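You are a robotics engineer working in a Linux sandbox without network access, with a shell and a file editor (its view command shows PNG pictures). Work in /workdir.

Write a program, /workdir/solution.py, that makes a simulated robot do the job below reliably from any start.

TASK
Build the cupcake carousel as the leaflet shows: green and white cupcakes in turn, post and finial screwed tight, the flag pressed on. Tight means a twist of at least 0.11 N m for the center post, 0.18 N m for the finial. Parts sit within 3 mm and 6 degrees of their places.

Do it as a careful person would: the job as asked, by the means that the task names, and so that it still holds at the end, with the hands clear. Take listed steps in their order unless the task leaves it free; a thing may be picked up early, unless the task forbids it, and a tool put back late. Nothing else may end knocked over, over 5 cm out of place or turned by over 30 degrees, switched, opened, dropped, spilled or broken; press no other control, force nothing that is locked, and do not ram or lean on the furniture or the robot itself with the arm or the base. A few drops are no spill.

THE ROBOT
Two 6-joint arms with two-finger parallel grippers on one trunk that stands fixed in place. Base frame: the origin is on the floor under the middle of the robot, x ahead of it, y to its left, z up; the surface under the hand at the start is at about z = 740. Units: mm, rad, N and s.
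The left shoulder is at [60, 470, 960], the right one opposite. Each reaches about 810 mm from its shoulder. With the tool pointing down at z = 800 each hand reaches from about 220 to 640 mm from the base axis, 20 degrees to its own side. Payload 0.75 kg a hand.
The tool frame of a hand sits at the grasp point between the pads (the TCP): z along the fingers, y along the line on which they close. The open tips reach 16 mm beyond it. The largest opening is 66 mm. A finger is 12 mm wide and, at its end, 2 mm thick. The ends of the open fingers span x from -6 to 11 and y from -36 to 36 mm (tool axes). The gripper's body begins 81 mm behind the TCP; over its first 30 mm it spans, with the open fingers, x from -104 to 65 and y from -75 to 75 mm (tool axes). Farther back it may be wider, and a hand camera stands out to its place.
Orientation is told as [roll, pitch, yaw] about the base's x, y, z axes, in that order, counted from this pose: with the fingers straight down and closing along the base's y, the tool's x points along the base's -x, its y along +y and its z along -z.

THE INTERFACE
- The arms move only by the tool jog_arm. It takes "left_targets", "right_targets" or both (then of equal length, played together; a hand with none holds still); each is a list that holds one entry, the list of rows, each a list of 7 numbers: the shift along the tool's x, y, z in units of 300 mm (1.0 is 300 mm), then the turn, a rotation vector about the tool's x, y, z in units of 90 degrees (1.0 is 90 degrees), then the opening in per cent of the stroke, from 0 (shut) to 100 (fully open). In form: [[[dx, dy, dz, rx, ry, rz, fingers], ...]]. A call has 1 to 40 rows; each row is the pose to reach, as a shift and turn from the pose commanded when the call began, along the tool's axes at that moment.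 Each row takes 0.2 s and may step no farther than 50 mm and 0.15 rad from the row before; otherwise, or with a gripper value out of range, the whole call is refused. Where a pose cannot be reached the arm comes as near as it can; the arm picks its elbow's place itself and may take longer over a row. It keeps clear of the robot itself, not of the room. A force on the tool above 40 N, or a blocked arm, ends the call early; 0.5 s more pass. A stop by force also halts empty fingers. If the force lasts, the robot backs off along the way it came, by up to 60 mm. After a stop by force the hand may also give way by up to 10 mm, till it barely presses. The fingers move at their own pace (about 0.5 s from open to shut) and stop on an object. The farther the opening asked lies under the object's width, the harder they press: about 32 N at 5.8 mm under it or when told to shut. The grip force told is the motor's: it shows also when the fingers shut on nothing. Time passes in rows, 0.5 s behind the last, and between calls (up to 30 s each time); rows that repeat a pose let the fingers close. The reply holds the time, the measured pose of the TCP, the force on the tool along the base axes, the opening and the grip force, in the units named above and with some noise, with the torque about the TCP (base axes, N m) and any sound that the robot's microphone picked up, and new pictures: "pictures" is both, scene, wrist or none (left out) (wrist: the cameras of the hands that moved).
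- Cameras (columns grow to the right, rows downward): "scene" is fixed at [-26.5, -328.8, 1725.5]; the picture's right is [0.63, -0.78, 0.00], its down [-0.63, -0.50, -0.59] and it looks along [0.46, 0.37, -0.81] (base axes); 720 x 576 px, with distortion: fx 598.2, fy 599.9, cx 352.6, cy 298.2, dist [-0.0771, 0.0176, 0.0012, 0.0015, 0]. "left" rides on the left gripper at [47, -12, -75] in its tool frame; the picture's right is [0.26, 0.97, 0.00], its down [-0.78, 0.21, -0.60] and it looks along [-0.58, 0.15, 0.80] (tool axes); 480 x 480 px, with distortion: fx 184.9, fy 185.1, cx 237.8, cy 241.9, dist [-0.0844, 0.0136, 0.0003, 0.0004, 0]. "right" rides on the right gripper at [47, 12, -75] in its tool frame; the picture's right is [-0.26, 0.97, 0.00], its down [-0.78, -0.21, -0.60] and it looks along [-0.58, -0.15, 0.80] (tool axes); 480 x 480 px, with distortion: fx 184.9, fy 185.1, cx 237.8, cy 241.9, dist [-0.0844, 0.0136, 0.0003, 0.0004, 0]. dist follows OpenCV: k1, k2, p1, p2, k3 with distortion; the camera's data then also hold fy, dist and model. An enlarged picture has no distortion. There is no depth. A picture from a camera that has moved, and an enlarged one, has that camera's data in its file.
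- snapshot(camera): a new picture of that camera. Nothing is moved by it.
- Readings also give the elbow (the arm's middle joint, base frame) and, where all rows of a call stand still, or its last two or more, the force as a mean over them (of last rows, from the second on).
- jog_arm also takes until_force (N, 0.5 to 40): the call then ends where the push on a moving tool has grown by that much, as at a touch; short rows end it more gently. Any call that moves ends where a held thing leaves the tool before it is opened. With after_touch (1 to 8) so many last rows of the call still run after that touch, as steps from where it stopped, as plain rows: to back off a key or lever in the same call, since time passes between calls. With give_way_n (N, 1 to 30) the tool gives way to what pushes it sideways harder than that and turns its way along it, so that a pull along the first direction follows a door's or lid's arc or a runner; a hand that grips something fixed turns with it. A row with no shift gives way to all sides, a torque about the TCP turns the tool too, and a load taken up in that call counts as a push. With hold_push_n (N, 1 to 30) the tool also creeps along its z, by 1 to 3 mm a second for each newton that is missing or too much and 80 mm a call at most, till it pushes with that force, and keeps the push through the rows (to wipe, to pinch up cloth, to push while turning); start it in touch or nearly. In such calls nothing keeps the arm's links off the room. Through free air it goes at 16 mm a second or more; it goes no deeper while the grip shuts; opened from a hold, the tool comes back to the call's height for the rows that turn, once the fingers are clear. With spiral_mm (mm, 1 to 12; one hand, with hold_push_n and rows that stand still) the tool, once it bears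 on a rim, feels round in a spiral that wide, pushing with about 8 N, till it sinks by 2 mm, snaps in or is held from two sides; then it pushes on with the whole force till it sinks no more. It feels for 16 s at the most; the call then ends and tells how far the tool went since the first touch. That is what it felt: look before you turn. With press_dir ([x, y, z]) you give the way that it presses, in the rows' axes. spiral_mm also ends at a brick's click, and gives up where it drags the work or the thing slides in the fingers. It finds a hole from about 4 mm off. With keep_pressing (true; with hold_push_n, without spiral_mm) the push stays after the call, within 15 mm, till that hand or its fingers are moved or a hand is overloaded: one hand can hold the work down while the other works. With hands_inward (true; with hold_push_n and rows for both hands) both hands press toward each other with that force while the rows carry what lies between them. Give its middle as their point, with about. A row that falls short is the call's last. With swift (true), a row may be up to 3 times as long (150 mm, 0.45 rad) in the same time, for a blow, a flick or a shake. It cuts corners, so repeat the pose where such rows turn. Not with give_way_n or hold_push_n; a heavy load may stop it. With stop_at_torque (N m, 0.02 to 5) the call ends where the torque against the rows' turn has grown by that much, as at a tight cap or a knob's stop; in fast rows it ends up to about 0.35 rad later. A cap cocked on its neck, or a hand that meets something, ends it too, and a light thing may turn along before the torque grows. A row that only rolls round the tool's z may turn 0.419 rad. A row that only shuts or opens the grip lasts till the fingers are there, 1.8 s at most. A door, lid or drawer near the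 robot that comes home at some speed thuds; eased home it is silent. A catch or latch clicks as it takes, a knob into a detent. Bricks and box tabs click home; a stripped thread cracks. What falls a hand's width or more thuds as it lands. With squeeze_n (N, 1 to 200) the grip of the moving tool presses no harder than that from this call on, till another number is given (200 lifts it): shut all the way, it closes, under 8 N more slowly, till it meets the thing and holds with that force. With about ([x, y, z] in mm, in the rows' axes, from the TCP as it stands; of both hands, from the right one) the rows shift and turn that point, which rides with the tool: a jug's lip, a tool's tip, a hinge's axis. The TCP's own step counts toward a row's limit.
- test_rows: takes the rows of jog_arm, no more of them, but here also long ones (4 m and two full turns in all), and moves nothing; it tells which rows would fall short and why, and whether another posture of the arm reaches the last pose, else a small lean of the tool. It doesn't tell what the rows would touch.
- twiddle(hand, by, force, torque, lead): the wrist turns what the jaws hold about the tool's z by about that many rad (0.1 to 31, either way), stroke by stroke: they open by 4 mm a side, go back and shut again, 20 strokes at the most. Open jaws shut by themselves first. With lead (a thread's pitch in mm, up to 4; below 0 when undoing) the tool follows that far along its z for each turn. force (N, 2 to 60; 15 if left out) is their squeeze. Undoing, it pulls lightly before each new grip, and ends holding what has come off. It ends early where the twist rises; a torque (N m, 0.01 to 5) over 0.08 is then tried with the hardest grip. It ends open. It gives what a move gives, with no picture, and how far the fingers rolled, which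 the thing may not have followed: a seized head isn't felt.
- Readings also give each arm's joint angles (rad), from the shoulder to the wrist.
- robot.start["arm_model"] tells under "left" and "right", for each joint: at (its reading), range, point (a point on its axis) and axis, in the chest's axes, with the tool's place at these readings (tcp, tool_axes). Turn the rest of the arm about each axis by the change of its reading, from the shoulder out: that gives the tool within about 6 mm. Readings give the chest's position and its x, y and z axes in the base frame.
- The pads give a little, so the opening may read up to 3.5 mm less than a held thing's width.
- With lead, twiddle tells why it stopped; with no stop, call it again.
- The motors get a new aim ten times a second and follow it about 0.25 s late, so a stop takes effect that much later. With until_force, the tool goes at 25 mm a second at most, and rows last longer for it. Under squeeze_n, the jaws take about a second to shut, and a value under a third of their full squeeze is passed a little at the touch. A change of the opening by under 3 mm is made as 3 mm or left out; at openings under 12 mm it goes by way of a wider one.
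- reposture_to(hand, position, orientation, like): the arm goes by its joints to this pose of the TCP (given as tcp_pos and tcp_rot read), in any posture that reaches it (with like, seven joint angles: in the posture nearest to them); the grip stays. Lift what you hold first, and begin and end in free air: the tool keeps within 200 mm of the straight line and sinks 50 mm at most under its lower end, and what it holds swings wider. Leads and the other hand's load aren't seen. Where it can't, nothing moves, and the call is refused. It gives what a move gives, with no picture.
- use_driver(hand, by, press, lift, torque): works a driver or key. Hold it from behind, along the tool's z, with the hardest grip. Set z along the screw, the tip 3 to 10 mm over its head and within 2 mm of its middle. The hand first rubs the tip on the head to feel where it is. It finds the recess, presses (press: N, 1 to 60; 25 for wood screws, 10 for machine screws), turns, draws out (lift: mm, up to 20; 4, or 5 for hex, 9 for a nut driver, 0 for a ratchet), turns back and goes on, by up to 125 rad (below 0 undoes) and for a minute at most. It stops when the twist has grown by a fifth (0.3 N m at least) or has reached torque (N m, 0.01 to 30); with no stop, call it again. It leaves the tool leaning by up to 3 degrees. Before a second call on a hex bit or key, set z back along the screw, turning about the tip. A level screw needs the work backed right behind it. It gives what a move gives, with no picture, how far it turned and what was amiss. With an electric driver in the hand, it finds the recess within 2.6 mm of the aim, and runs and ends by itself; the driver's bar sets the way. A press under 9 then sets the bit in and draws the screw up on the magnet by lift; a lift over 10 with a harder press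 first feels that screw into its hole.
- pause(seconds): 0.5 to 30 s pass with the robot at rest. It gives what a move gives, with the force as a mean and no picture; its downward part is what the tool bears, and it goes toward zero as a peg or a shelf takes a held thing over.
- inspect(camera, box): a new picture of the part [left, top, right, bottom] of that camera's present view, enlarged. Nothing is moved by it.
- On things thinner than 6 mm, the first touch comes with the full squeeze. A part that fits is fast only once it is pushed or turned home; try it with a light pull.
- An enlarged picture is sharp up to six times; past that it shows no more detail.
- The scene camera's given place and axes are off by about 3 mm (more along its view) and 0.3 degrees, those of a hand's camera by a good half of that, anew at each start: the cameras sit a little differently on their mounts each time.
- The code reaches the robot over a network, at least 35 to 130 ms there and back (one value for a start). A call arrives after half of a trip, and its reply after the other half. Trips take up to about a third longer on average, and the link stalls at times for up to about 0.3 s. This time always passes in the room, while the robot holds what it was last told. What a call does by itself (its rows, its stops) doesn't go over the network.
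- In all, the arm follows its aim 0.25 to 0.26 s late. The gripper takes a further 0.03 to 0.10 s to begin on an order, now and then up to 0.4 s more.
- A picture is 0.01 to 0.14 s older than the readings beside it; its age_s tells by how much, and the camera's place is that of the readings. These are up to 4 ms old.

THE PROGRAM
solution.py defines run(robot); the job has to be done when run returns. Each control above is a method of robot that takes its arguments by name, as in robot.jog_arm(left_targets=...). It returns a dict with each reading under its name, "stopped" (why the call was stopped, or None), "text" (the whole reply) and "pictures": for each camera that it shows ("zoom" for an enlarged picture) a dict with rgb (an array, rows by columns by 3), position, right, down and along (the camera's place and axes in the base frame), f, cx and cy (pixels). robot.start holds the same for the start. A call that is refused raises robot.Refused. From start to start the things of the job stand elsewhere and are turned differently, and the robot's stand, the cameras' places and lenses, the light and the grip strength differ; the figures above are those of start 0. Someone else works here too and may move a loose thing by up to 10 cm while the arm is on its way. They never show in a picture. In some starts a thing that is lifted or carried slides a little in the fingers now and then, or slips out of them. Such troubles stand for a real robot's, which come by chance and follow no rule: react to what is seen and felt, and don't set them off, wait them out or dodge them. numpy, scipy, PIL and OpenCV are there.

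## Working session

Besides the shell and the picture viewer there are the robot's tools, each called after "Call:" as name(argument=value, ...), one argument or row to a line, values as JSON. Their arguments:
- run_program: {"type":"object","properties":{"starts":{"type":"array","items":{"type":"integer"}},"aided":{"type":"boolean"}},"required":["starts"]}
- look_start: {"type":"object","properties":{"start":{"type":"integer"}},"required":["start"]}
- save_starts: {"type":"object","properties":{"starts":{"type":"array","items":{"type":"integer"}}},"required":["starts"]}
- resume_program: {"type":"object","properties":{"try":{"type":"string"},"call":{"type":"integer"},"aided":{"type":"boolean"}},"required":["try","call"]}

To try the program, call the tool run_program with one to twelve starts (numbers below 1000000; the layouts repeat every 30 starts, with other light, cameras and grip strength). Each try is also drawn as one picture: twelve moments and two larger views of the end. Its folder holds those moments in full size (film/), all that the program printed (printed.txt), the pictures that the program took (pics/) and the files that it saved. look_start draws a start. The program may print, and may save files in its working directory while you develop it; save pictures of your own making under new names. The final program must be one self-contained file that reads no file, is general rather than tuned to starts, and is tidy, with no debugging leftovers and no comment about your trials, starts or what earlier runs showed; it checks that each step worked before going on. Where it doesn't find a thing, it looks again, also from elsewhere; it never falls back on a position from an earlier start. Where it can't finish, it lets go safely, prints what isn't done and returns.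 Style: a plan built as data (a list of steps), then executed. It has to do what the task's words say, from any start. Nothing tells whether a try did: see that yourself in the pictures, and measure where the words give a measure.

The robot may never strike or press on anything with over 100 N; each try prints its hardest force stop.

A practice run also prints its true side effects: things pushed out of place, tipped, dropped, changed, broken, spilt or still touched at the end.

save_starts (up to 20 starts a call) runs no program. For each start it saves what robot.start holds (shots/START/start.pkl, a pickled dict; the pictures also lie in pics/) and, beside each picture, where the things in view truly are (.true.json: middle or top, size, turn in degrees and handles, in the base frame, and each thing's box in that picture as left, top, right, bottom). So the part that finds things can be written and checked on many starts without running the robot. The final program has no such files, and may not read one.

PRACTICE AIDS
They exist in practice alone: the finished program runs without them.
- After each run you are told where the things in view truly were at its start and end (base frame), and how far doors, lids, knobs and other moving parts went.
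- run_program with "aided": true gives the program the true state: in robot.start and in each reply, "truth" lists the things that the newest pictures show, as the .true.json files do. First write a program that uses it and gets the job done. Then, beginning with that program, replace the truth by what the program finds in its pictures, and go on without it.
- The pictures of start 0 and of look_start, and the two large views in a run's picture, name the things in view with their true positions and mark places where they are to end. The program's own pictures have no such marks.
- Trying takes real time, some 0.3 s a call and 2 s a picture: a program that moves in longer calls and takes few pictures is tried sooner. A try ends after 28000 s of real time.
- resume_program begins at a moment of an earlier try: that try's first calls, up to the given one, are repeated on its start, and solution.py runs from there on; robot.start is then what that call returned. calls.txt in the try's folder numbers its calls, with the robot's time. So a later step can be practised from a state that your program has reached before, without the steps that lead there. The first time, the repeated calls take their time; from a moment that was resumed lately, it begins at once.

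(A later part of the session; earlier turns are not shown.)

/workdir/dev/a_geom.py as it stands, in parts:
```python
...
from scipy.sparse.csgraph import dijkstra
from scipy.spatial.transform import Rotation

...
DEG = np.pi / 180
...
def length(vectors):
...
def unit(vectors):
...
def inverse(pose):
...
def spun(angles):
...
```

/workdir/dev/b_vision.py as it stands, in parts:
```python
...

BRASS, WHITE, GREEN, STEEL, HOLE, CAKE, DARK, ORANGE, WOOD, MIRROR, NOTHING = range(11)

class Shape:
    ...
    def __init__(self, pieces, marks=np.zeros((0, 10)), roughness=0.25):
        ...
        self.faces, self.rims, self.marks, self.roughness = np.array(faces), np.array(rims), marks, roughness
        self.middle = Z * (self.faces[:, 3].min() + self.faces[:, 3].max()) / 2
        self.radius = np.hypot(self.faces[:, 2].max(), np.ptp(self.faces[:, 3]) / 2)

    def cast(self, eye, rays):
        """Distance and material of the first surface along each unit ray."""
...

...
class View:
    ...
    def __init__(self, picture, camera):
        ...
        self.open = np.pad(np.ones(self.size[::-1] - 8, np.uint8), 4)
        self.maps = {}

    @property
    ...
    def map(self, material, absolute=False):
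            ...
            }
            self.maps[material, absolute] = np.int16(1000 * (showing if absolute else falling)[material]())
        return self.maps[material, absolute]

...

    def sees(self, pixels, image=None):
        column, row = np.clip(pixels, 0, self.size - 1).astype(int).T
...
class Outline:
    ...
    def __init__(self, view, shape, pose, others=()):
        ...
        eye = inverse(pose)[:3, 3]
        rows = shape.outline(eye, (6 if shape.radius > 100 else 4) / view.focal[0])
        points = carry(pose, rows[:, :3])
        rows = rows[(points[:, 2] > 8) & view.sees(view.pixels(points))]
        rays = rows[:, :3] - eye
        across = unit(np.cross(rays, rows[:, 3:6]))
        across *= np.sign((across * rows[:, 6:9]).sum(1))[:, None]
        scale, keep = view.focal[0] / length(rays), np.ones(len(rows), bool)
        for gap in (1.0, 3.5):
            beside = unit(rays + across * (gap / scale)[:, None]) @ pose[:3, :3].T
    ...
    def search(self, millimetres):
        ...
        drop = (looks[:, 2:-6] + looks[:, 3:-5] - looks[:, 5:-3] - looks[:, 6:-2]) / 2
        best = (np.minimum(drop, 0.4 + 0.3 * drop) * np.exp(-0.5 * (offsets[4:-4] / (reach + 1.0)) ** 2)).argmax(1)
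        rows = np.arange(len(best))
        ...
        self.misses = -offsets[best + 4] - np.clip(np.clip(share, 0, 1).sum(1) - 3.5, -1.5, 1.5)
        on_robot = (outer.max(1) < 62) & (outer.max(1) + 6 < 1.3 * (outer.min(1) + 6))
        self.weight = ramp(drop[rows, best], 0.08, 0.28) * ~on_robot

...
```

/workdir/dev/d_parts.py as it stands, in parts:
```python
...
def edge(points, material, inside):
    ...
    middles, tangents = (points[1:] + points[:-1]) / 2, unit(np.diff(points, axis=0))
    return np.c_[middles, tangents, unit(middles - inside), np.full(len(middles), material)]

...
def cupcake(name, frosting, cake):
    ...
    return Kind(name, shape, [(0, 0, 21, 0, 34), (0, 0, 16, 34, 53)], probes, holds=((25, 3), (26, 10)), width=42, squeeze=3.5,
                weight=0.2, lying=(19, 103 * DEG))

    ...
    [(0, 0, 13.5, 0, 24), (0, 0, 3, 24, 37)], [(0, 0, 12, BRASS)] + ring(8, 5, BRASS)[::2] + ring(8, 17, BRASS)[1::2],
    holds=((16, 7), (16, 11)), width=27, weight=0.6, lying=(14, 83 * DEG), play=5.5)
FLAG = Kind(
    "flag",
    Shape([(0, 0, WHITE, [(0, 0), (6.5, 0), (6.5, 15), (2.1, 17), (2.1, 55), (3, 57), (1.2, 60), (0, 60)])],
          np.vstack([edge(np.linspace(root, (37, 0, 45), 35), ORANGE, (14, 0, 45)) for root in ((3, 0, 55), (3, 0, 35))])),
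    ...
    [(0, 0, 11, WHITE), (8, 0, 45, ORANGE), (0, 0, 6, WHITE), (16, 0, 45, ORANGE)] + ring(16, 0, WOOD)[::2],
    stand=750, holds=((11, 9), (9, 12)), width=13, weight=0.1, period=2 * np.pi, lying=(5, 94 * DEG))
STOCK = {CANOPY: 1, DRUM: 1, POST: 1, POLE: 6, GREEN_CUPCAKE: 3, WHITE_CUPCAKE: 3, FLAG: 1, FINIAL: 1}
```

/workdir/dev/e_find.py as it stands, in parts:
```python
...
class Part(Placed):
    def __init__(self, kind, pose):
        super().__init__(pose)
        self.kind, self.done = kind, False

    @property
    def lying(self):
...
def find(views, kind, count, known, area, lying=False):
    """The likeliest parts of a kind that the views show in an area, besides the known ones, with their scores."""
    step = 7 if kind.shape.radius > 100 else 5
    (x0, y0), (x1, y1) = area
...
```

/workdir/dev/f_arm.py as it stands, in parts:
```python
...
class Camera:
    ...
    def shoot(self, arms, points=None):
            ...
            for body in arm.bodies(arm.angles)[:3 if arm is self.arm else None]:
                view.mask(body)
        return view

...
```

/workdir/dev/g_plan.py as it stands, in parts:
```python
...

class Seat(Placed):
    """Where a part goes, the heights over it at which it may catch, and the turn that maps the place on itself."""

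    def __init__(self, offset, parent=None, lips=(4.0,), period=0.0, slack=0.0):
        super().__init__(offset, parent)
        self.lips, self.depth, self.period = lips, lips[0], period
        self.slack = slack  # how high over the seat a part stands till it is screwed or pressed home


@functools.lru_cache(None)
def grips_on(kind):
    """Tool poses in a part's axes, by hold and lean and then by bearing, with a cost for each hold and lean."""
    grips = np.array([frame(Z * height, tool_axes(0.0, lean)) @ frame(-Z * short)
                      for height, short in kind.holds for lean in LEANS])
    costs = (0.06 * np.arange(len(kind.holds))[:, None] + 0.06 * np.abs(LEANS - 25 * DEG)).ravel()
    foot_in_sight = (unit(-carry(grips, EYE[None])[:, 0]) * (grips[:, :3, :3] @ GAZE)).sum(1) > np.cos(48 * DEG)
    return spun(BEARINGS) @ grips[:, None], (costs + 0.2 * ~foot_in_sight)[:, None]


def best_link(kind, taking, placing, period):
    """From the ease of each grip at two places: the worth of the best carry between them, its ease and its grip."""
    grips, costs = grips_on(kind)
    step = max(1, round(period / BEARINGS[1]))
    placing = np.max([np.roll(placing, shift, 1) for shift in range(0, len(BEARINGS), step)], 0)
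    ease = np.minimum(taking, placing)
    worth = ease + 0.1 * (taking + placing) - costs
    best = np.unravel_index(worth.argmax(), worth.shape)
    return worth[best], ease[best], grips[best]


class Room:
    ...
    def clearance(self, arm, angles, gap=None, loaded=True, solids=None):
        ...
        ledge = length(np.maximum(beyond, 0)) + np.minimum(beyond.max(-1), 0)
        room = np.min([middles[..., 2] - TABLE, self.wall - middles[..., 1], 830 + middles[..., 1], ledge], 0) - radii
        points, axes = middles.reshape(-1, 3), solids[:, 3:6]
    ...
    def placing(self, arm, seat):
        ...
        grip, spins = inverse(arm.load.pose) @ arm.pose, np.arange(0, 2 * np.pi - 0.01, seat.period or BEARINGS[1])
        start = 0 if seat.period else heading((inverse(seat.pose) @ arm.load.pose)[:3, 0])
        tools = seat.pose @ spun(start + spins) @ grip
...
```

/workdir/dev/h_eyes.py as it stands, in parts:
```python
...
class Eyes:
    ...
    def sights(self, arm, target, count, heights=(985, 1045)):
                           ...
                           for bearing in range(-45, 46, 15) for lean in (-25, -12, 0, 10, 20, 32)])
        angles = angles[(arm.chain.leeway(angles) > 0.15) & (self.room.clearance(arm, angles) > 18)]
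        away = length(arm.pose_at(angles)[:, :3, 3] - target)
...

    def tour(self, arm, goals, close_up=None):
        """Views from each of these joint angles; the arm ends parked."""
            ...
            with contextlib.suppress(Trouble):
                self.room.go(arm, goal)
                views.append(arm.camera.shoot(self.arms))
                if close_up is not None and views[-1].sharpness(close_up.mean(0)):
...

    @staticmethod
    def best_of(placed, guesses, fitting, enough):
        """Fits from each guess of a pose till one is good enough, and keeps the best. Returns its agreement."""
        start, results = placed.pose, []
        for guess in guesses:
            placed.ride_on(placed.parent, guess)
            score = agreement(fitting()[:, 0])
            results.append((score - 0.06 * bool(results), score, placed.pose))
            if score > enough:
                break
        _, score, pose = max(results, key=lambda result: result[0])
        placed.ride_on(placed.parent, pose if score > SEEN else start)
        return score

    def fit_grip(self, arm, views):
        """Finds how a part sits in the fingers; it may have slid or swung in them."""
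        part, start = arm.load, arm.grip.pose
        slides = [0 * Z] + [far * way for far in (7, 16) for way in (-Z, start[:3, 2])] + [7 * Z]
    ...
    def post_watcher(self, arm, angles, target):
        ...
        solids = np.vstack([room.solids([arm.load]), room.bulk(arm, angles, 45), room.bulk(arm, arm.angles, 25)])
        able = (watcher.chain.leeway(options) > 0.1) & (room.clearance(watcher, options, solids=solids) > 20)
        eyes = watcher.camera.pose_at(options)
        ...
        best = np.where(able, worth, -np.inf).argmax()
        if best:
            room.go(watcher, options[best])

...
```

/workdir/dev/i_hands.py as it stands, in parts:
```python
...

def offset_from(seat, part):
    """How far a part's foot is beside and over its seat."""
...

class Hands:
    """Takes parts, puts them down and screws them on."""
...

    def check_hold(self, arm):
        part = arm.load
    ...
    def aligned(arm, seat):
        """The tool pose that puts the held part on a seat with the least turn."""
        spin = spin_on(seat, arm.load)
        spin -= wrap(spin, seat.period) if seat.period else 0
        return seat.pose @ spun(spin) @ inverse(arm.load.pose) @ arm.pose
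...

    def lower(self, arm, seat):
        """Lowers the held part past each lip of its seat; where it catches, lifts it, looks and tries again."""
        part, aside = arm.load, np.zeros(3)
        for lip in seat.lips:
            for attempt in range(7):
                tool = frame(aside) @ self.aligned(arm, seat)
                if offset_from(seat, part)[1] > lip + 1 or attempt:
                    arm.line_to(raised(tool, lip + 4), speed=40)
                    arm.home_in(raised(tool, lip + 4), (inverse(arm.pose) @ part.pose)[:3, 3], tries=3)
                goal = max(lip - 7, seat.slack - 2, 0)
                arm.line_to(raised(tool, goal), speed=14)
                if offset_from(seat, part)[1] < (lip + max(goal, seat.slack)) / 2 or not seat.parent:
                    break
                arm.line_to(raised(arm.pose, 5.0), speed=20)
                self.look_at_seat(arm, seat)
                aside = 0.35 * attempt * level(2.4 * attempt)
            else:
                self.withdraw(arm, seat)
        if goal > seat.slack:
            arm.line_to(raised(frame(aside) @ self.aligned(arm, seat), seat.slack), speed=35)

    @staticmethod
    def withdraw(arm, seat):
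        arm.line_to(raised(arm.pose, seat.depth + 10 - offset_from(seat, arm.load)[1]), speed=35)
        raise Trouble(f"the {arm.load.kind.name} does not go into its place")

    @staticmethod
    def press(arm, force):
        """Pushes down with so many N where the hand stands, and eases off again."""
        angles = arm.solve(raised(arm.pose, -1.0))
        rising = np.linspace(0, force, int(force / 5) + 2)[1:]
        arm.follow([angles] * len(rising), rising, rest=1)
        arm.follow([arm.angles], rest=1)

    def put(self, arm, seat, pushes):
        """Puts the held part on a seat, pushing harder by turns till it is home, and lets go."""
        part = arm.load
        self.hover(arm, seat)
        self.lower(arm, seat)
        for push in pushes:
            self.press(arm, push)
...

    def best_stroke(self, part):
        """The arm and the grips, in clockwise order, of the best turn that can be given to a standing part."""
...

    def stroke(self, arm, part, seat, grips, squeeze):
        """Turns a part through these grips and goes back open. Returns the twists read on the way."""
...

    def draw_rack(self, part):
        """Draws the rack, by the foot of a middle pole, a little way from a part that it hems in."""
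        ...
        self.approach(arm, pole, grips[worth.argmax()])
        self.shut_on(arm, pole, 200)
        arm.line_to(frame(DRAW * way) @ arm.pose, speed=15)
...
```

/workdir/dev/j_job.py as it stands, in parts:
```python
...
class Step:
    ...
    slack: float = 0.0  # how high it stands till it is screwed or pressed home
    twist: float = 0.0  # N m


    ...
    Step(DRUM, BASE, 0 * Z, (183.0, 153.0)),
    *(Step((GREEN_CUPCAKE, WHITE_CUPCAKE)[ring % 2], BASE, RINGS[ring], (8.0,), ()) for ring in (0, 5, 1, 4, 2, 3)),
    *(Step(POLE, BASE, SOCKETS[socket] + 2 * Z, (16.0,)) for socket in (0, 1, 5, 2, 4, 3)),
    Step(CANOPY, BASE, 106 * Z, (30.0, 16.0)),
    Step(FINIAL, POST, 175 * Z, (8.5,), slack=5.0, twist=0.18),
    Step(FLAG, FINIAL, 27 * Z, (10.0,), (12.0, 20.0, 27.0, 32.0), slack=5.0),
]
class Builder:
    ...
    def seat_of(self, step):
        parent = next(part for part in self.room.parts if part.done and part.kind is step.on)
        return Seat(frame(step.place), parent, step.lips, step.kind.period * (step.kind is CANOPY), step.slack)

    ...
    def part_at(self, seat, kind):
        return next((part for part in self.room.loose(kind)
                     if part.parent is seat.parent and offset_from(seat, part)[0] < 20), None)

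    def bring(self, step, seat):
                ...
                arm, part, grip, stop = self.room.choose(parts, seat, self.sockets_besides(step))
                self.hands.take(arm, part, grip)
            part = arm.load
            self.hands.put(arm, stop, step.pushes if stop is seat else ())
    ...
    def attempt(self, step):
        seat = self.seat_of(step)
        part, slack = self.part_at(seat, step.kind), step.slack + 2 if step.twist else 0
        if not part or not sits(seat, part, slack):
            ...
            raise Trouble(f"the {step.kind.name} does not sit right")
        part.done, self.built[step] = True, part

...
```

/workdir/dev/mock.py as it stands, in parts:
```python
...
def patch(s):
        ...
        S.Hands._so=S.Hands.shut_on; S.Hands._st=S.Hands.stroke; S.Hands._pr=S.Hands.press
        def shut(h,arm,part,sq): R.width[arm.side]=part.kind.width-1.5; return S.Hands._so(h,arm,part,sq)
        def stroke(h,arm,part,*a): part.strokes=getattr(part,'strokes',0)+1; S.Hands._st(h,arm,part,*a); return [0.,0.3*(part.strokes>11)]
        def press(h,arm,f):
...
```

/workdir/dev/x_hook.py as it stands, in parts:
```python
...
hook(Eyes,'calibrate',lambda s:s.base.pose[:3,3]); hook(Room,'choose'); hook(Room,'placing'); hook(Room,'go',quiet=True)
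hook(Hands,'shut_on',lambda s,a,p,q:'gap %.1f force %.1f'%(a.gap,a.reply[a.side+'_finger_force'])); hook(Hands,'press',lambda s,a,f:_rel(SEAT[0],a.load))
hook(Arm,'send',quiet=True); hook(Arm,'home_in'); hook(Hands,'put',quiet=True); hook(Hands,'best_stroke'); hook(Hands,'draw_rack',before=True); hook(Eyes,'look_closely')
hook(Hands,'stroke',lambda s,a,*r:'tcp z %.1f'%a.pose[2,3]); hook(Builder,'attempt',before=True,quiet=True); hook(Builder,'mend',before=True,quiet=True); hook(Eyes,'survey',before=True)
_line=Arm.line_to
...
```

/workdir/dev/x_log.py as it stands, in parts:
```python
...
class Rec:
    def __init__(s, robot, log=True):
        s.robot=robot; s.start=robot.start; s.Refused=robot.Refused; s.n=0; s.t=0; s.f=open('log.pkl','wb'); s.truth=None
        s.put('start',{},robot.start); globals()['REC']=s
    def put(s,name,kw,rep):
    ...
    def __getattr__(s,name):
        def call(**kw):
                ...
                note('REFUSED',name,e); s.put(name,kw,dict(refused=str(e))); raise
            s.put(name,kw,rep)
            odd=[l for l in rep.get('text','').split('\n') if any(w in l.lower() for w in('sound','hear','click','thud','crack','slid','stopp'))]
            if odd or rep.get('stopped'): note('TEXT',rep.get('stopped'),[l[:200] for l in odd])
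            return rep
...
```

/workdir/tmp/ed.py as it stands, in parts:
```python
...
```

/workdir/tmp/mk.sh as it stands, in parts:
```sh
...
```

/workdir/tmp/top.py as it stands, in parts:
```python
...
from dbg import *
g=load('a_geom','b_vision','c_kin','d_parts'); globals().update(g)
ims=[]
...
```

View /workdir/tmp/a.jpg

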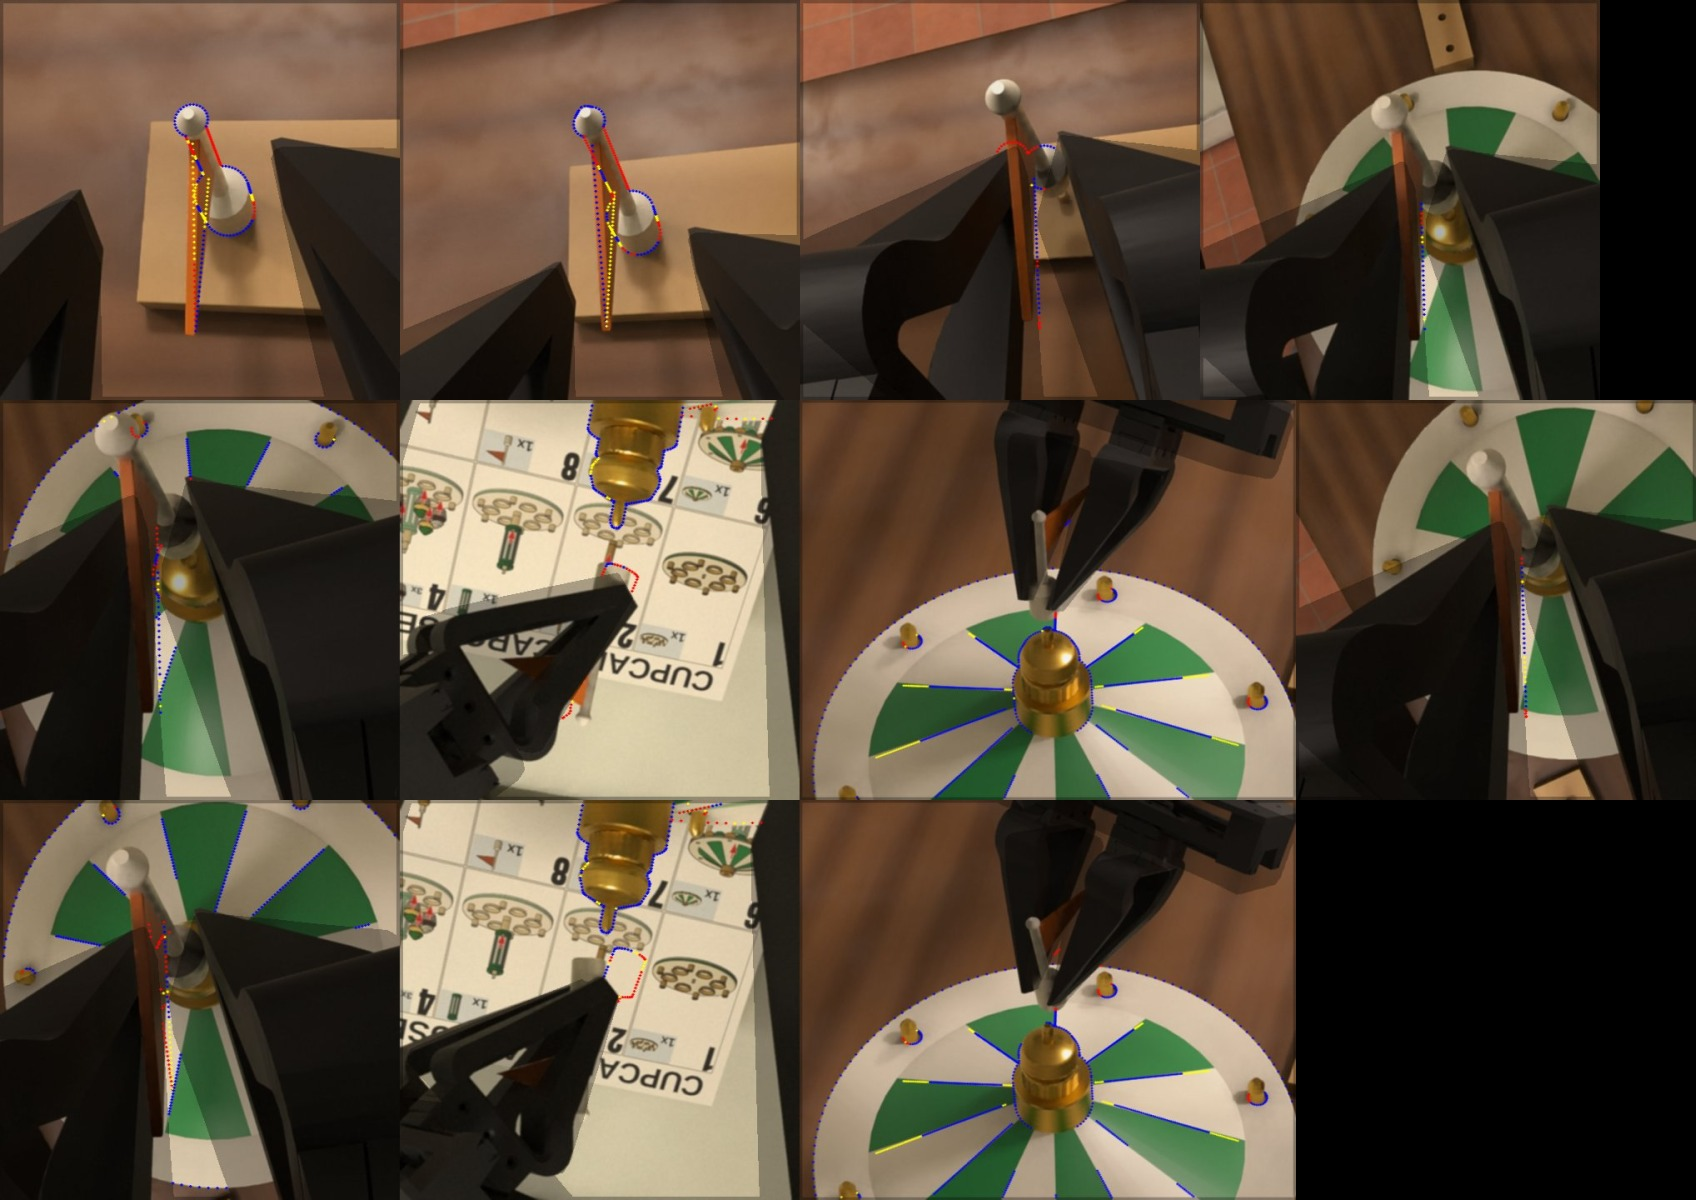

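```bash
cd /workdir; cp -r dev tmp/dev_011; cat > tmp/e1.py <<'EOF'
import sys; sys.path.insert(0,'tmp')
from ed import *
# ---- vision
sub('a_geom',"from scipy.spatial.transform import Rotation","from scipy.spatial import ConvexHull\nfrom scipy.spatial.transform import Rotation")
sub('b_vision',"BRASS, WHITE, GREEN, STEEL, HOLE, CAKE, DARK, ORANGE, WOOD, MIRROR, NOTHING = range(11)",
 "BRASS, WHITE, PALE, GREEN, STEEL, HOLE, CAKE, DARK, ORANGE, WOOD, MIRROR, NOTHING = range(12)")
cut('b_vision',"        self.middle = Z * (self.faces[:, 3].min()","    def cast(",
'''        r0, z0, r1, z1 = self.faces.T[2:6]
        self.middle = Z * np.average((z0 + z1) / 2, weights=(z1 - z0) * (r0 * r0 + r0 * r1 + r1 * r1))
        self.radius, self.wide = np.hypot(r0.max(), np.abs(z0 - self.middle[2]).max()), r0.max() > 50

''')
sub('b_vision',"(6 if shape.radius > 100 else 4)","(6 if shape.wide else 4)")
sub('e_find',"step = 7 if kind.shape.radius > 100 else 5","step = 7 if kind.shape.wide else 5")
sub('b_vision',"        self.maps = {}\n","        self.maps, self.screens = {}, []\n")
sub('b_vision',"""            self.maps[material, absolute] = np.int16(1000 * (showing if absolute else falling)[material]())
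""","""            formula = (showing if absolute else falling)[WHITE if material == PALE else material]
            self.maps[material, absolute] = np.int16(1000 * formula())
""")
sub('b_vision',"    def sees(self, pixels, image=None):",'''    def screen(self, body):
        """Notes that the hull of these points hides what lies behind it."""
        self.mask(body)
        self.screens.append(ConvexHull(carry(inverse(self.pose), body)).equations)

    def shows(self, points):
        """Whether points, given in the camera's own axes, are in the picture and behind no screen."""
        pixels = self.pixels(points)
        shown = (points[:, 2] > 8) & ((pixels > 4) & (pixels < self.size - 4)).all(1)
        doubtful = np.flatnonzero(shown & ~self.sees(pixels))
        for planes in self.screens if len(doubtful) else ():
            rates = points[doubtful] @ planes[:, :3].T
            crossings = -planes[:, 3] / rates
            shown[doubtful] &= np.where(rates < 0, crossings, 0).max(1) > np.where(rates > 0, crossings, 1).min(1)
        return shown

    def sees(self, pixels, image=None):''')
sub('b_vision',"""        points = carry(pose, rows[:, :3])
        rows = rows[(points[:, 2] > 8) & view.sees(view.pixels(points))]
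""","""        rows = rows[view.shows(carry(pose, rows[:, :3]))]
""")
sub('b_vision',"""        across *= np.sign((across * rows[:, 6:9]).sum(1))[:, None]
        scale, keep = view.focal[0] / length(rays), np.ones(len(rows), bool)
""","""        facing = (across * rows[:, 6:9]).sum(1)
        across *= np.sign(facing)[:, None]
        scale, keep = view.focal[0] / length(rays), np.abs(facing) > 0.25
""")
sub('b_vision',"""        best = (np.minimum(drop, 0.4""","""        drop = np.where(self.material[:, None] == PALE, np.maximum(drop, -0.7 * drop), drop)
        best = (np.minimum(drop, 0.4""")
sub('b_vision',"(outer.max(1) + 6 < 1.3 * (outer.min(1) + 6))\n","(outer.max(1) + 6 < 1.3 * (outer.min(1) + 6)) & view.sees(self.pixels)\n")
sub('f_arm',"                view.mask(body)\n","                view.screen(body)\n")
# ---- parts
sub('d_parts',"""    return np.c_[middles, tangents, unit(middles - inside), np.full(len(middles), material)]""",
"""    outward = unit(np.cross(tangents, np.cross(middles - inside, tangents)))
    return np.c_[middles, tangents, outward, np.full(len(middles), material)]""")
sub('d_parts',"lying=(19, 103 * DEG)","lying=(20, 103 * DEG)")
sub('d_parts',"holds=((16, 7), (16, 11)), width=27, weight=0.6, lying=(14, 83 * DEG)","holds=((16, 6),), width=27, weight=0.6, lying=(13.4, 83 * DEG)")
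sub('d_parts',"Shape([(0, 0, WHITE, [(0, 0), (6.5, 0)","Shape([(0, 0, PALE, [(0, 0), (6.5, 0)")
sub('d_parts',"lying=(5, 94 * DEG)","lying=(6.2, 94 * DEG)")
sub('e_find',"        self.kind, self.done = kind, False\n","        self.kind, self.done = kind, False\n        self.caught = False  # by a thread or a push fit, so that it can't be lifted\n")
# ---- planning
cut('g_plan',"class Seat(Placed):","@functools.lru_cache(None)\ndef grips_on",'''class Seat(Placed):
    """Where a part goes."""

    def __init__(self, offset, parent=None, lips=(4.0,), period=0.0, slack=0.0, within=2.2):
        super().__init__(offset, parent)
        self.lips, self.depth = lips, lips[0]  # the heights over it at which a part may catch
        self.period = period  # the turn that maps it on itself
        self.slack = slack  # how high over it a part stands till it is screwed or pressed home
        self.within = within  # how high over it a part that is home may seem to be

    def beside(self, part):
        return length(part.pose[:2, 3] - self.pose[:2, 3])

    def over(self, part):
        return part.pose[2, 3] - self.pose[2, 3]

    def spin(self, part):
        return heading((inverse(self.pose) @ part.pose)[:3, 0])

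    def bears(self, part):
        """Whether a part stands on it, though it may not be home yet."""
        return (self.beside(part) < 3 and -5 < self.over(part) < self.slack + self.within + 1.2
                and slant(part.pose) < (9 if self.slack else 5.5) * DEG)

    def has(self, part):
        """Whether a part is home."""
        return self.beside(part) < 2.6 and -5 < self.over(part) < self.within and slant(part.pose) < 5 * DEG


''')
sub('g_plan',"start = 0 if seat.period else heading((inverse(seat.pose) @ arm.load.pose)[:3, 0])","start = 0 if seat.period else seat.spin(arm.load)")
sub('g_plan',"""        room = np.min([middles[..., 2] - TABLE, self.wall""","""        table = middles[..., 2] - TABLE + 3.5 * (radii < 2)  # the fingertips may skim it
        room = np.min([table, self.wall""")
# ---- eyes
sub('h_eyes',"(self.room.clearance(arm, angles) > 18)]","(self.room.clearance(arm, angles, FULL_GAP) > 18)]")
sub('h_eyes',"    def tour(self, arm, goals, close_up=None):",'''    def look_from(self, arm, angles):
        """Takes an empty hand to these joint angles and gets its fingers out of its camera's view."""
        if angles is not arm.angles:
            self.room.go(arm, angles)
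        if arm.gap < FULL_GAP - 6:
            arm.set_fingers(FULL_GAP)

    def tour(self, arm, goals, close_up=None):''')
sub('h_eyes',"""                self.room.go(arm, goal)
                views.append""","""                self.look_from(arm, goal)
                views.append""")
sub('h_eyes',"""            self.room.go(arm, goal)
            if self.check_part(arm, part, True) > 1.8 * SEEN:""","""            self.look_from(arm, goal)
            if self.check_part(arm, part, True) > 2.2 * SEEN:""")
sub('h_eyes',"(room.clearance(watcher, options, solids=solids) > 20)","(room.clearance(watcher, options, FULL_GAP, solids=solids) > 20)")
sub('h_eyes',"""        if best:
            room.go(watcher, options[best])""","""        if able[best]:
            self.look_from(watcher, options[best] if best else watcher.angles)""")
cut('h_eyes',"        start, results = placed.pose, []","    def fit_grip(",'''        start, results = placed.pose, []
        for guess in guesses:
            placed.ride_on(placed.parent, guess)
            outlines = fitting()[:, 0]
            results.append((agreement(outlines), sum(len(outline.points) for outline in outlines), placed.pose))
            if results[-1][0] > enough and results[-1][1] >= 0.7 * results[0][1]:
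                break
        scores, counts, poses = zip(*results)
        shown = np.minimum(np.array(counts) / (0.7 * max(counts) + 1), 1)
        best = (scores * shown - 0.08 * (np.arange(len(scores)) > 0)).argmax()
        placed.ride_on(placed.parent, poses[best] if scores[best] > SEEN else start)
        return scores[best]

''')
# ---- hands
cut('i_hands',"def offset_from(seat, part):","class Hands:","")
cut('i_hands',"    @staticmethod\n    def shut_on(","    def check_hold(",'''    def shut_on(self, arm, part):
        arm.set_fingers(0, part.kind.squeeze)
        if not 0.72 * part.kind.width - 2 < arm.gap < part.kind.width + 4:
            arm.set_fingers(part.kind.width + 2 * part.kind.play)
            arm.line_to(arm.pose @ BACK_OFF)
            raise Lost(f"the fingers missed the {part.kind.name}")

    def grasp(self, arm, part, grip):
        """Grips a part, which the fingers centre between them."""
        self.approach(arm, part, grip)
        self.shut_on(arm, part)
        self.origin = Seat(part.pose, lips=(16.0,))
        local = inverse(arm.pose) @ part.pose
        middle = local[:3, 3] - local[:3, 2] * (local[:3, 3] @ local[:3, 2])
        centred = frame(middle * [1, 0, 1], swing(local[:3, 2], local[:3, 2] * [1, 0, 1])) @ frame(-middle) @ local
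        arm.grip.ride_on(arm, arm.pose)
        part.ride_on(arm.grip, arm.pose @ centred)
        arm.load = part

    def lift(self, arm):
        arm.line_to(raised(arm.pose, 30.0), speed=35)
        self.check_hold(arm)

''')
sub('i_hands',"        spin = spin_on(seat, arm.load)\n","        spin = seat.spin(arm.load)\n")
cut('i_hands',"    def lower(self, arm, seat):","    def best_stroke(",'''    def lower(self, arm, seat):
        """Lowers the held part past each lip of its seat; where it catches, lifts it, looks and tries again."""
        part, aside = arm.load, np.zeros(3)
        for lip in seat.lips:
            goal = max(lip - 7, seat.slack - 2, 0)
            for attempt in range(7):
                tool = frame(aside) @ self.aligned(arm, seat)
                if seat.over(part) > lip + 1 or attempt:
                    arm.line_to(raised(tool, lip + 4), speed=40)
                    arm.home_in(raised(tool, lip + 4), (inverse(arm.pose) @ part.pose)[:3, 3], tries=3)
                arm.line_to(raised(tool, goal), speed=14)
                if seat.over(part) < max((lip + goal) / 2, seat.slack + 2.5) or not seat.parent:
                    break
                arm.line_to(raised(arm.pose, 5.0), speed=20)
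                self.look_at_seat(arm, seat)
                aside = 0.35 * attempt * level(2.4 * attempt)
            else:
                self.withdraw(arm, seat)
        if goal > seat.slack:
            arm.line_to(raised(frame(aside) @ self.aligned(arm, seat), seat.slack), speed=35)

    @staticmethod
    def withdraw(arm, seat):
        arm.line_to(raised(arm.pose, seat.depth + 10 - seat.over(arm.load)), speed=35)
        raise Trouble(f"the {arm.load.kind.name} does not go into its place")

    @staticmethod
    def press(arm, force):
        """Pushes down with so many N where the hand stands, and eases off again."""
        angles = arm.solve(raised(arm.pose, -1.0))
        rising = np.linspace(0, force, int(force / 5) + 2)[1:]
        with contextlib.suppress(Lost):
            arm.follow([angles] * len(rising), rising, rest=1)
        arm.follow([arm.angles], rest=1)

    def push_home(self, arm, seat, pushes):
        """Pushes the held part harder by turns till it is home. Takes it out again if it sits badly."""
        part = arm.load
        for push in pushes:
            part.caught |= push > 10 and seat.bears(part)
            self.press(arm, push)
            self.look_at_seat(arm, seat)
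            if seat.has(part):
                break
        if pushes and not (seat.bears(part) or part.caught):
            self.withdraw(arm, seat)

    def let_go(self, arm, seat):
        part, before = arm.load, arm.pose
        part.ride_on(seat.parent, part.pose if seat.parent else seat.pose @ spun(seat.spin(part) * bool(part.kind.period)))
        arm.load = None
        arm.set_fingers(part.kind.width + 10)
        arm.line_to(before @ BACK_OFF, speed=45)
        if seat.parent and self.eyes.check_seat(arm, part, seat)[0] < 0.6 * SEEN and not part.caught:
            self.eyes.forget(part)

    def put(self, arm, seat, pushes=()):
        if not arm.load.caught:
            self.hover(arm, seat)
            self.lower(arm, seat)
        self.push_home(arm, seat, pushes)
        self.let_go(arm, seat)

    def set_down(self, arm, sockets):
        """Puts the held part back, or on a rest."""
        seats = [*self.room.rests(arm.load, sockets), self.origin]
        self.put(arm, max(seats, key=lambda seat: min(self.room.placing(arm, seat)[0], 2 * EASY)))

''')
cut('i_hands',"    def stroke(self, arm","    def draw_rack(",'''    def stroke(self, arm, part, seat, grips, twist, readings):
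        """Turns a part through these grips, or till it resists, and goes back open. Returns whether it resisted.

        The torque read while it runs freely is the joints' friction; what is read beyond that is the twist.
        """
        tools = raised(seat.pose @ spun(seat.spin(part)), seat.over(part)) @ grips
        way, twists, resists = arm.solve(tools), [], False
        arm.home_in(tools[0], within=1.3, tries=2)
        self.shut_on(arm, part)
        try:
            for reached in range(2, len(way), 2):
                arm.follow(way[reached - 1:reached + 1], 3.0)
                readings.append(arm.reply[arm.side + "_ft_torque"][2])
                twists.append(readings[-1] - min(np.median(readings), 0.09))
                resists = twists[-1] > 1.45 * twist or len(twists) > 3 and min(twists[-4:]) > 0.1
                if resists:
                    break
            arm.follow([arm.angles])
        finally:
            arm.set_fingers(part.kind.width + 2 * part.kind.play)
        arm.follow(arm.paced(way[reached::-1], 190))
        return resists

    def screw(self, part, seat, twist):
        """Runs a part down its thread till it is home and has resisted two strokes in a row."""
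        arm, grips = self.best_stroke(part)
        self.eyes.post_watcher(arm, arm.solve(part.pose @ grips[::4]), seat.pose[:3, 3])
        self.approach(arm, part, grips[0])
        self.eyes.check_seat(arm, part, seat)
        readings, resisted, tight = [], 0, False
        for _ in range(14):
            for _ in range(48 // len(grips) + 1):
                resisted = resisted + 1 if self.stroke(arm, part, seat, grips, twist, readings) else 0
                if resisted:
                    break
            if self.eyes.check_seat(arm, part, seat)[1] < SEEN:
                raise Lost("the base is not where it was")
            part.caught |= seat.over(part) < seat.slack - 2.5 and seat.bears(part)
            tight = resisted >= 2 and seat.has(part)
            if tight or resisted > 3 or not (seat.bears(part) or part.caught):
                break
        arm.line_to(arm.pose @ BACK_OFF)
        if not tight:
            raise Trouble(f"the {part.kind.name} does not get tight")

''')
sub('i_hands',"self.shut_on(arm, pole, 200)","self.shut_on(arm, pole)")
# ---- job
sub('j_job',"    twist: float = 0.0  # N m\n","    within: float = 2.2  # how high it may seem to stand when it is home\n    twist: float = 0.0  # N m\n")
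sub('j_job',"RINGS[ring], (8.0,), ()) for ring in (0, 5, 1, 4, 2, 3)),","RINGS[ring], (8.0,), (1.0,), within=1.7)\n      for ring in (0, 5, 1, 4, 2, 3)),")
sub('j_job',"(16.0,)) for socket","(16.0,), (3.0, 6.0)) for socket")
sub('j_job',"Step(FINIAL, POST, 175 * Z, (8.5,), slack=5.0, twist=0.18)","Step(FINIAL, POST, 174.3 * Z, (9.0,), slack=8.4, twist=0.18)")
sub('j_job',"(12.0, 20.0, 27.0, 32.0), slack=5.0)","(12.0, 18.0, 24.0, 30.0), slack=5.0, within=1.0)")
sub('j_job',"step.kind.period * (step.kind is CANOPY), step.slack)","step.kind.period * (step.kind is CANOPY), step.slack, step.within)")
sub('j_job',"offset_from(seat, part)[0] < 20","seat.beside(part) < 20")
sub('j_job',"""                self.hands.take(arm, part, grip)
""","""                self.hands.grasp(arm, part, grip)
                if part.caught:
                    self.eyes.post_watcher(arm, arm.angles[None], seat.pose[:3, 3])
                    stop = seat
                else:
                    self.hands.lift(arm)
""")
cut('j_job',"        part, slack = self.part_at(seat","        part.done, self.built",'''        part = self.part_at(seat, step.kind)
        if not part or not (part.caught or seat.bears(part) if step.twist else seat.has(part)):
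            part = self.bring(step, seat)
        if step.twist and (part.caught or seat.bears(part)):
            self.hands.screw(part, seat, step.twist)
        if not seat.has(part):
            raise Trouble(f"the {step.kind.name} does not sit right")
''')
EOF
python3 tmp/e1.py && grep -n "offset_from\|spin_on\|sits(" dev/[a-w]_*.py dev/x_hook.py dev/mock.py; cat build.sh
```

```text
dev/mock.py:31:            p.ride_on(p.parent,raised(st.pose@spun(spin_on(st,p)),max(5-0.5*p.strokes,0.)))
dev/mock.py:40:            if f>5: arm.load.ride_on(arm.load.parent,raised(arm.load.pose,-offset_from(S.SEAT[0],arm.load)[1]))
#!/bin/bash
# usage: build.sh [dev pieces...]
cd /workdir; cat dev/[a-w]_*.py > solution.py; for f in "$@"; do cat dev/$f.py >> solution.py; done; python3 -m py_compile solution.py && wc -l solution.py
```

```bash
cd /workdir; cat > tmp/e2.py <<'EOF'
import sys; sys.path.insert(0,'tmp')
from ed import *
sub('i_hands',"""        self.push_home(arm, seat, pushes)
        self.let_go(arm, seat)
""","""        try:
            self.push_home(arm, seat, pushes)
        except Trouble:
            if not (arm.load and arm.load.caught):
                raise
        self.let_go(arm, seat)
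""")
sub('j_job',"""                self.hands.grasp(arm, part, grip)
                if part.caught:
                    self.eyes.post_watcher(arm, arm.angles[None], seat.pose[:3, 3])
                    stop = seat
                else:
                    self.hands.lift(arm)
""","""                if part.caught:
                    self.eyes.post_watcher(arm, arm.solve(part.pose @ grip)[None], seat.pose[:3, 3])
                    stop = seat
                self.hands.grasp(arm, part, grip)
                if not part.caught:
                    self.hands.lift(arm)
""")
sub('x_hook',"hook(Hands,'shut_on',lambda s,a,p,q:","hook(Hands,'shut_on',quiet=False,after=lambda s,a,p:")
sub('x_hook',"hook(Hands,'press',lambda s,a,f:_rel(SEAT[0],a.load))","hook(Hands,'press',lambda s,a,f:_rel(SEAT[0],a.load)+' F%s'%a.reply[a.side+'_wrist_force'])")
sub('x_hook',"hook(Hands,'stroke',lambda s,a,*r:'tcp z %.1f'%a.pose[2,3]);","")
open('dev/x_hook.py','a').write('''_stroke=Hands.stroke
def stroke(self,arm,part,seat,grips,twist,readings):
    n=len(readings)
    try: r=_stroke(self,arm,part,seat,grips,twist,readings); return r
    finally: note('stroke',(np.array(readings[n:])*100).round().astype(int).tolist())
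Hands.stroke=stroke
def _state():
    P=B.room.parts; ref=lambda q: None if q is None else P.index(q) if q in P else 'left' if q is ARMS[0].grip else 'right'
    return dict(arms=[dict(angles=a.angles,errors=a.errors.copy(),trim=a.trim.copy(),gap=a.gap,grip=(a.grip.offset,a.grip.change.copy()),load=ref(a.load)) for a in ARMS],
        cams=[(c.errors.copy(),c.tint) for c in (ARMS[0].camera,ARMS[1].camera,B.eyes.scene)],
        parts=[(p.kind.name,p.offset,p.change.copy(),ref(p.parent),p.done) for p in P])
def dumper(name):
    f=getattr(Eyes,name)
    def g(self,arm,*a):
        part=a[0] if a else arm.load
        if part.kind is not FLAG or part not in B.room.parts: return f(self,arm,*a)
        d=dict(name=name,arm=arm.side,part=B.room.parts.index(part),before=_state(),args=[(x.offset,B.room.parts.index(x.parent),x.lips) if isinstance(x,Seat) else x for x in a[1:]]); REC.shots=[]
        r=f(self,arm,*a); d.update(after=_state(),result=r,shots=[(k,{**p,'rgb':cv2.imencode('.png',np.uint8(p['rgb']))[1]}) for k,p in REC.shots]); REC.shots=None
        _pickle.dump(d,open('s%04d.pkl'%REC.n,'wb')); return r
    setattr(Eyes,name,g)
for _n in ('check_part','check_grip','check_seat'): dumper(_n)
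''')
sub('x_log',"            s.put(name,kw,rep)\n","            s.put(name,kw,rep)\n            if s.shots is not None: s.shots+=list((rep.get('pictures') or {}).items())\n")
sub('x_log',"s.truth=None\n","s.truth=None; s.shots=None\n")
sub('mock',"raised(st.pose@spun(spin_on(st,p)),max(5-0.5*p.strokes,0.))","raised(st.pose@spun(st.spin(p)),max(st.slack-0.5*p.strokes,0.))")
sub('mock',"def shut(h,arm,part,sq): R.width[arm.side]=part.kind.width-1.5; return S.Hands._so(h,arm,part,sq)","def shut(h,arm,part): R.width[arm.side]=part.kind.width-1.5; return S.Hands._so(h,arm,part)")
sub('mock',"return [0.,0.3*(part.strokes>11)]","return part.strokes>17")
sub('mock',"-offset_from(S.SEAT[0],arm.load)[1]","-S.SEAT[0].over(arm.load)")
EOF
python3 tmp/e2.py; cat > dev/x8.py <<'EOF'
PLAN[:]=[s for s in PLAN if s.kind in (POST,CANOPY,FINIAL,FLAG)]
WATCH=2000
EOF
H=4 timeout 560 tmp/mk.sh 0 1 3 7 13 16 18 19; grep -h best_stroke tmp/mknote{0,1,3,7,13,16,18,19}.txt | cut -c1-120;  grep -h "choose.*\(finial\|flag\)" tmp/mknote{0,1,3,7,13,16,18,19}.txt | cut -c20-160
```

```text
IndentationError: unexpected indent
IndentationError: unexpected indent
[204 463s r14 c14] PRINT Trying again: no hand can bring a white cupcake to its place.
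[204 463s r14 c14] >> draw_rack white cupcake
[212 480s r14 c14] draw_rack white cupcake -> True 
IndentationError: unexpected indent
IndentationError: unexpected indent
IndentationError: unexpected indent
IndentationError: unexpected indent
IndentationError: unexpected indent
[130 250s r4 c4] PRINT Trying again: no hand can bring a green cupcake to its place.
[130 250s r4 c4] >> draw_rack green cupcake
[130 250s r4 c4] draw_rack green cupcake -> False 
IndentationError: unexpected indent
[202 424s r15 c15] PRINT Trying again: no hand can bring a white cupcake to its place.
[202 424s r15 c15] >> draw_rack white cupcake
[210 440s r15 c15] draw_rack white cupcake -> True 
[17 35s r2 c2] best_stroke center post -> (left 25xT[  0.   0. 135.] lean22) 
[298 706s r23 c23] best_stroke finial -> (left 25xT[-2.6  0.  22.5] lean22) 
[17 38s r1 c2] best_stroke center post -> (left 15xT[  0.   0. 135.] lean37) 
[351 771s r31 c32] best_stroke finial -> (left 11xT[ 1.6  3.9 21.6] lean37) 
[17 36s r2 c2] best_stroke center post -> (left 25xT[  0.   0. 135.] lean0) 
[299 712s r24 c24] best_stroke finial -> (left 21xT[-1.6  2.1 22.5] lean22) 
[17 34s r1 c1] best_stroke center post -> (left 25xT[  0.   0. 135.] lean12) 
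[311 763s r28 c28] best_stroke finial -> (left 23xT[-2.1  1.6 22.5] lean22) 
[17 41s r1 c2] best_stroke center post -> (left 21xT[  0.   0. 135.] lean22) 
[311 728s r25 c25] best_stroke finial -> (left 19xT[-0.9  3.4 22.1] lean30) 
[17 36s r1 c2] best_stroke center post -> (left 25xT[  0.   0. 135.] lean12) 
[324 793s r25 c25] best_stroke finial -> (left 23xT[-1.6  2.1 22.5] lean22) 
[17 31s r1 c1] best_stroke center post -> (right 13xT[  0.   0. 135.] lean37) 
[367 789s r27 c28] best_stroke finial -> (right 11xT[-4.1 -1.1 21.6] lean37) 
[17 34s r1 c2] best_stroke center post -> (left 13xT[  0.   0. 135.] lean37) 
[348 726s r32 c33] best_stroke finial -> (right 11xT[-2.1 -3.6 21.6] lean37) 
choose [1] seat[450. 153. 935.] [6] -> (left finial T[-9.9  1.3 20.6] lean65 seat[450. 153. 935.]) 
choose [1] seat[450. 153. 962.] [6] -> (right flag T[ 0.  0. 21.] lean0 seat[300.  40. 740.]) 
choose [1] seat[450. 153. 962.] [6] -> (left flag T[ 0.  0. 21.] lean0 seat[450. 153. 962.]) 
choose [1] seat[490.   3. 935.] [6] -> (right finial T[-9.9  1.3 20.6] lean65 seat[490.   3. 935.]) 
choose [1] seat[490.   3. 962.] [6] -> (right flag T[ 5.8  1.6 19.4] lean-30 seat[490.   3. 962.]) 
choose [1] seat[447.  86. 935.] [6] -> (right finial T[-8.5  0.  22.9] lean51 seat[447.  86. 935.]) 
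choose [1] seat[447.  86. 962.] [6] -> (right flag T[ 6.1  1.6 17.4] lean-45 seat[447.  86. 962.]) 
choose [1] seat[494. 154. 935.] [6] -> (right finial T[-9.9  1.3 20.6] lean-65 seat[494. 154. 935.]) 
 choose [1] seat[494. 154. 962.] [6] -> (left flag T[-4.5  4.5 17.4] lean-45 seat[494. 154. 962.]) 
choose [1] seat[452.  49. 935.] [6] -> (right finial T[-10.4   1.4  19.4] lean72 seat[452.  49. 935.]) 
choose [1] seat[452.  49. 962.] [6] -> (right flag T[ 5.8  1.6 19.4] lean-30 seat[452.  49. 962.]) 
choose [1] seat[447. 100. 935.] [6] -> (right finial T[-10.6   2.8  15. ] lean95 seat[ 391. -116.  752.]) 
choose [1] seat[447. 100. 935.] [6] -> (right finial T[-10.7  -1.4  17.9] lean-80 seat[447. 100. 935.]) 
 choose [1] seat[447. 100. 962.] [6] -> (right flag T[ 6.1  1.6 17.4] lean-45 seat[447. 100. 962.]) 
choose [1] seat[550. -52. 935.] [6] -> (right finial T[-7.6  0.  23.9] lean44 seat[550. -52. 935.]) 
choose [1] seat[550. -52. 962.] [6] -> (right flag T[ 5.8  1.6 19.4] lean-30 seat[550. -52. 962.]) 
choose [1] seat[495.   0. 935.] [6] -> (right finial T[-10.5   2.8  17.9] lean80 seat[495.   0. 935.]) 
choose [1] seat[495.   0. 962.] [6] -> (right flag T[ 5.8  1.6 19.4] lean-30 seat[495.   0. 962.]) Sorry: IndentationError: unexpected indent (solution.py, line 1990)cp: cannot stat 'indent/note.txt': No such file or directory
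cp: cannot stat 'indent/note.txt': No such file or directory
cp: cannot stat 'indent/note.txt': No such file or directory
cp: cannot stat 'indent/note.txt': No such file or directory
cp: cannot stat 'indent/note.txt': No such file or directory
cp: cannot stat 'indent/note.txt': No such file or directory
cp: cannot stat 'indent/note.txt': No such file or directory
cp: cannot stat 'indent/note.txt': No such file or directory
```

```bash
cd /workdir; sed -n 1990p solution.py | cut -c1-80; sed -i "s/^ hook(Builder,'attempt'/hook(Builder,'attempt'/" dev/x_hook.py; rm tmp/mknote*; H=4 timeout 560 tmp/mk.sh 0 1 3 7 13 16 18 19; grep -h "best_stroke fin" tmp/mknote{0,1,3,7,13,16,18,19}.txt | cut -c20-120;  grep -h "choose.*\(finial\|flag\)" tmp/mknote{0,1,3,7,13,16,18,19}.txt | cut -c20-160
```

```text
 hook(Builder,'attempt',before=True,quiet=True); hook(Builder,'mend',before=True
0 cpu 32 sim 1489 calls 882 /workdir/tmp
1 cpu 44 sim 1218 calls 691 /workdir/tmp
[338 582s r17 c17] PRINT Trying again: no hand can bring a white cupcake to its place.
[338 582s r17 c17] >> draw_rack white cupcake
[346 599s r17 c17] draw_rack white cupcake -> True 
3 cpu 31 sim 1403 calls 840 /workdir/tmp
7 cpu 37 sim 1503 calls 869 /workdir/tmp
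13 cpu 33 sim 1311 calls 782 /workdir/tm
16 cpu 36 sim 1545 calls 897 /workdir/tm
18 cpu 36 sim 1181 calls 681 /workdir/tm
[230 341s r5 c6] PRINT Trying again: no hand can bring a green cupcake to its place.
[230 341s r5 c6] >> draw_rack green cupcake
[230 341s r5 c6] draw_rack green cupcake -> False 
19 cpu 41 sim 1112 calls 661 /workdir/tm
[317 526s r19 c19] PRINT Trying again: no hand can bring a white cupcake to its place.
[317 526s r19 c19] >> draw_rack white cupcake
[325 544s r19 c19] draw_rack white cupcake -> True 
best_stroke finial -> (left 25xT[-2.2  0.  21.6] lean22) 
best_stroke finial -> (right 11xT[ 3.1 -1.8 20.8] lean37) 
best_stroke finial -> (left 21xT[-1.4  1.8 21.6] lean22) 
 best_stroke finial -> (left 23xT[-2.2 -0.3 21.6] lean22) 
best_stroke finial -> (left 17xT[-3.   0.  21.2] lean30) 
 best_stroke finial -> (left 23xT[-2.2  0.6 21.6] lean22) 
best_stroke finial -> (right 11xT[-3.6  0.5 20.8] lean37) 
best_stroke finial -> (right 11xT[-3.3  1.4 20.8] lean37) 
choose [1] seat[450. 153. 934.] [6] -> (left finial T[-5.9  0.  17. ] lean80 seat[450. 153. 934.]) 
 choose [1] seat[450. 153. 961.] [6] -> (right flag T[ 0.  0. 21.] lean0 seat[300.  40. 740.]) 
 choose [1] seat[450. 153. 961.] [6] -> (left flag T[ 0.  0. 20.] lean0 seat[450. 153. 961.]) 
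choose [1] seat[490.   3. 934.] [6] -> (left finial T[-3.6 -0.5 20.8] lean37 seat[490.   3. 934.]) 
 choose [1] seat[490.   3. 961.] [6] -> (right flag T[ 6.1  1.6 17.4] lean-45 seat[490.   3. 961.]) 
choose [1] seat[447.  86. 934.] [6] -> (right finial T[-4.7  0.  19.8] lean51 seat[447.  86. 934.]) 
 choose [1] seat[447.  86. 961.] [6] -> (right flag T[ 6.1  1.6 17.4] lean-45 seat[447.  86. 961.]) 
choose [1] seat[494. 154. 934.] [6] -> (left finial T[-4.9  0.  19.4] lean-55 seat[494. 154. 934.]) 
 choose [1] seat[494. 154. 961.] [6] -> (left flag T[-4.5  4.5 17.4] lean-45 seat[494. 154. 961.]) 
choose [1] seat[452.  49. 934.] [6] -> (right finial T[-5.7  0.  17.9] lean72 seat[452.  49. 934.]) 
 choose [1] seat[452.  49. 961.] [6] -> (right flag T[ 5.8  1.6 19.4] lean-30 seat[452.  49. 961.]) 
choose [1] seat[447. 100. 934.] [6] -> (right finial T[-5.8  1.5 15.5] lean95 seat[ 394. -111.  752.]) 
 choose [1] seat[447. 100. 934.] [6] -> (right finial T[-6.   0.  15.5] lean95 seat[394. -89. 752.]) 
 choose [1] seat[447. 100. 934.] [6] -> (right finial T[-3.6  0.  20.8] lean37 seat[447. 100. 934.]) 
 choose [1] seat[447. 100. 961.] [6] -> (right flag T[ 6.1  1.6 17.4] lean-45 seat[447. 100. 961.]) 
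choose [1] seat[550. -52. 934.] [6] -> (right finial T[-5.7  0.  17.9] lean72 seat[550. -52. 934.]) 
 choose [1] seat[550. -52. 961.] [6] -> (right flag T[ 5.8  1.6 19.4] lean-30 seat[550. -52. 961.]) 
choose [1] seat[495.   0. 934.] [6] -> (right finial T[-3.9  1.6 20.3] lean44 seat[495.   0. 934.]) 
 choose [1] seat[495.   0. 961.] [6] -> (right flag T[ 5.8  1.6 19.4] lean-30 seat[495.   0. 961.]) 
```

```bash
cd /workdir; ./build.sh x_watch x_log x_hook x7 x8; tail -3 solution.py
```

```text
2036 solution.py
WATCH=3600
PLAN[:]=[s for s in PLAN if s.kind in (POST,CANOPY,FINIAL,FLAG)]
WATCH=2000
```

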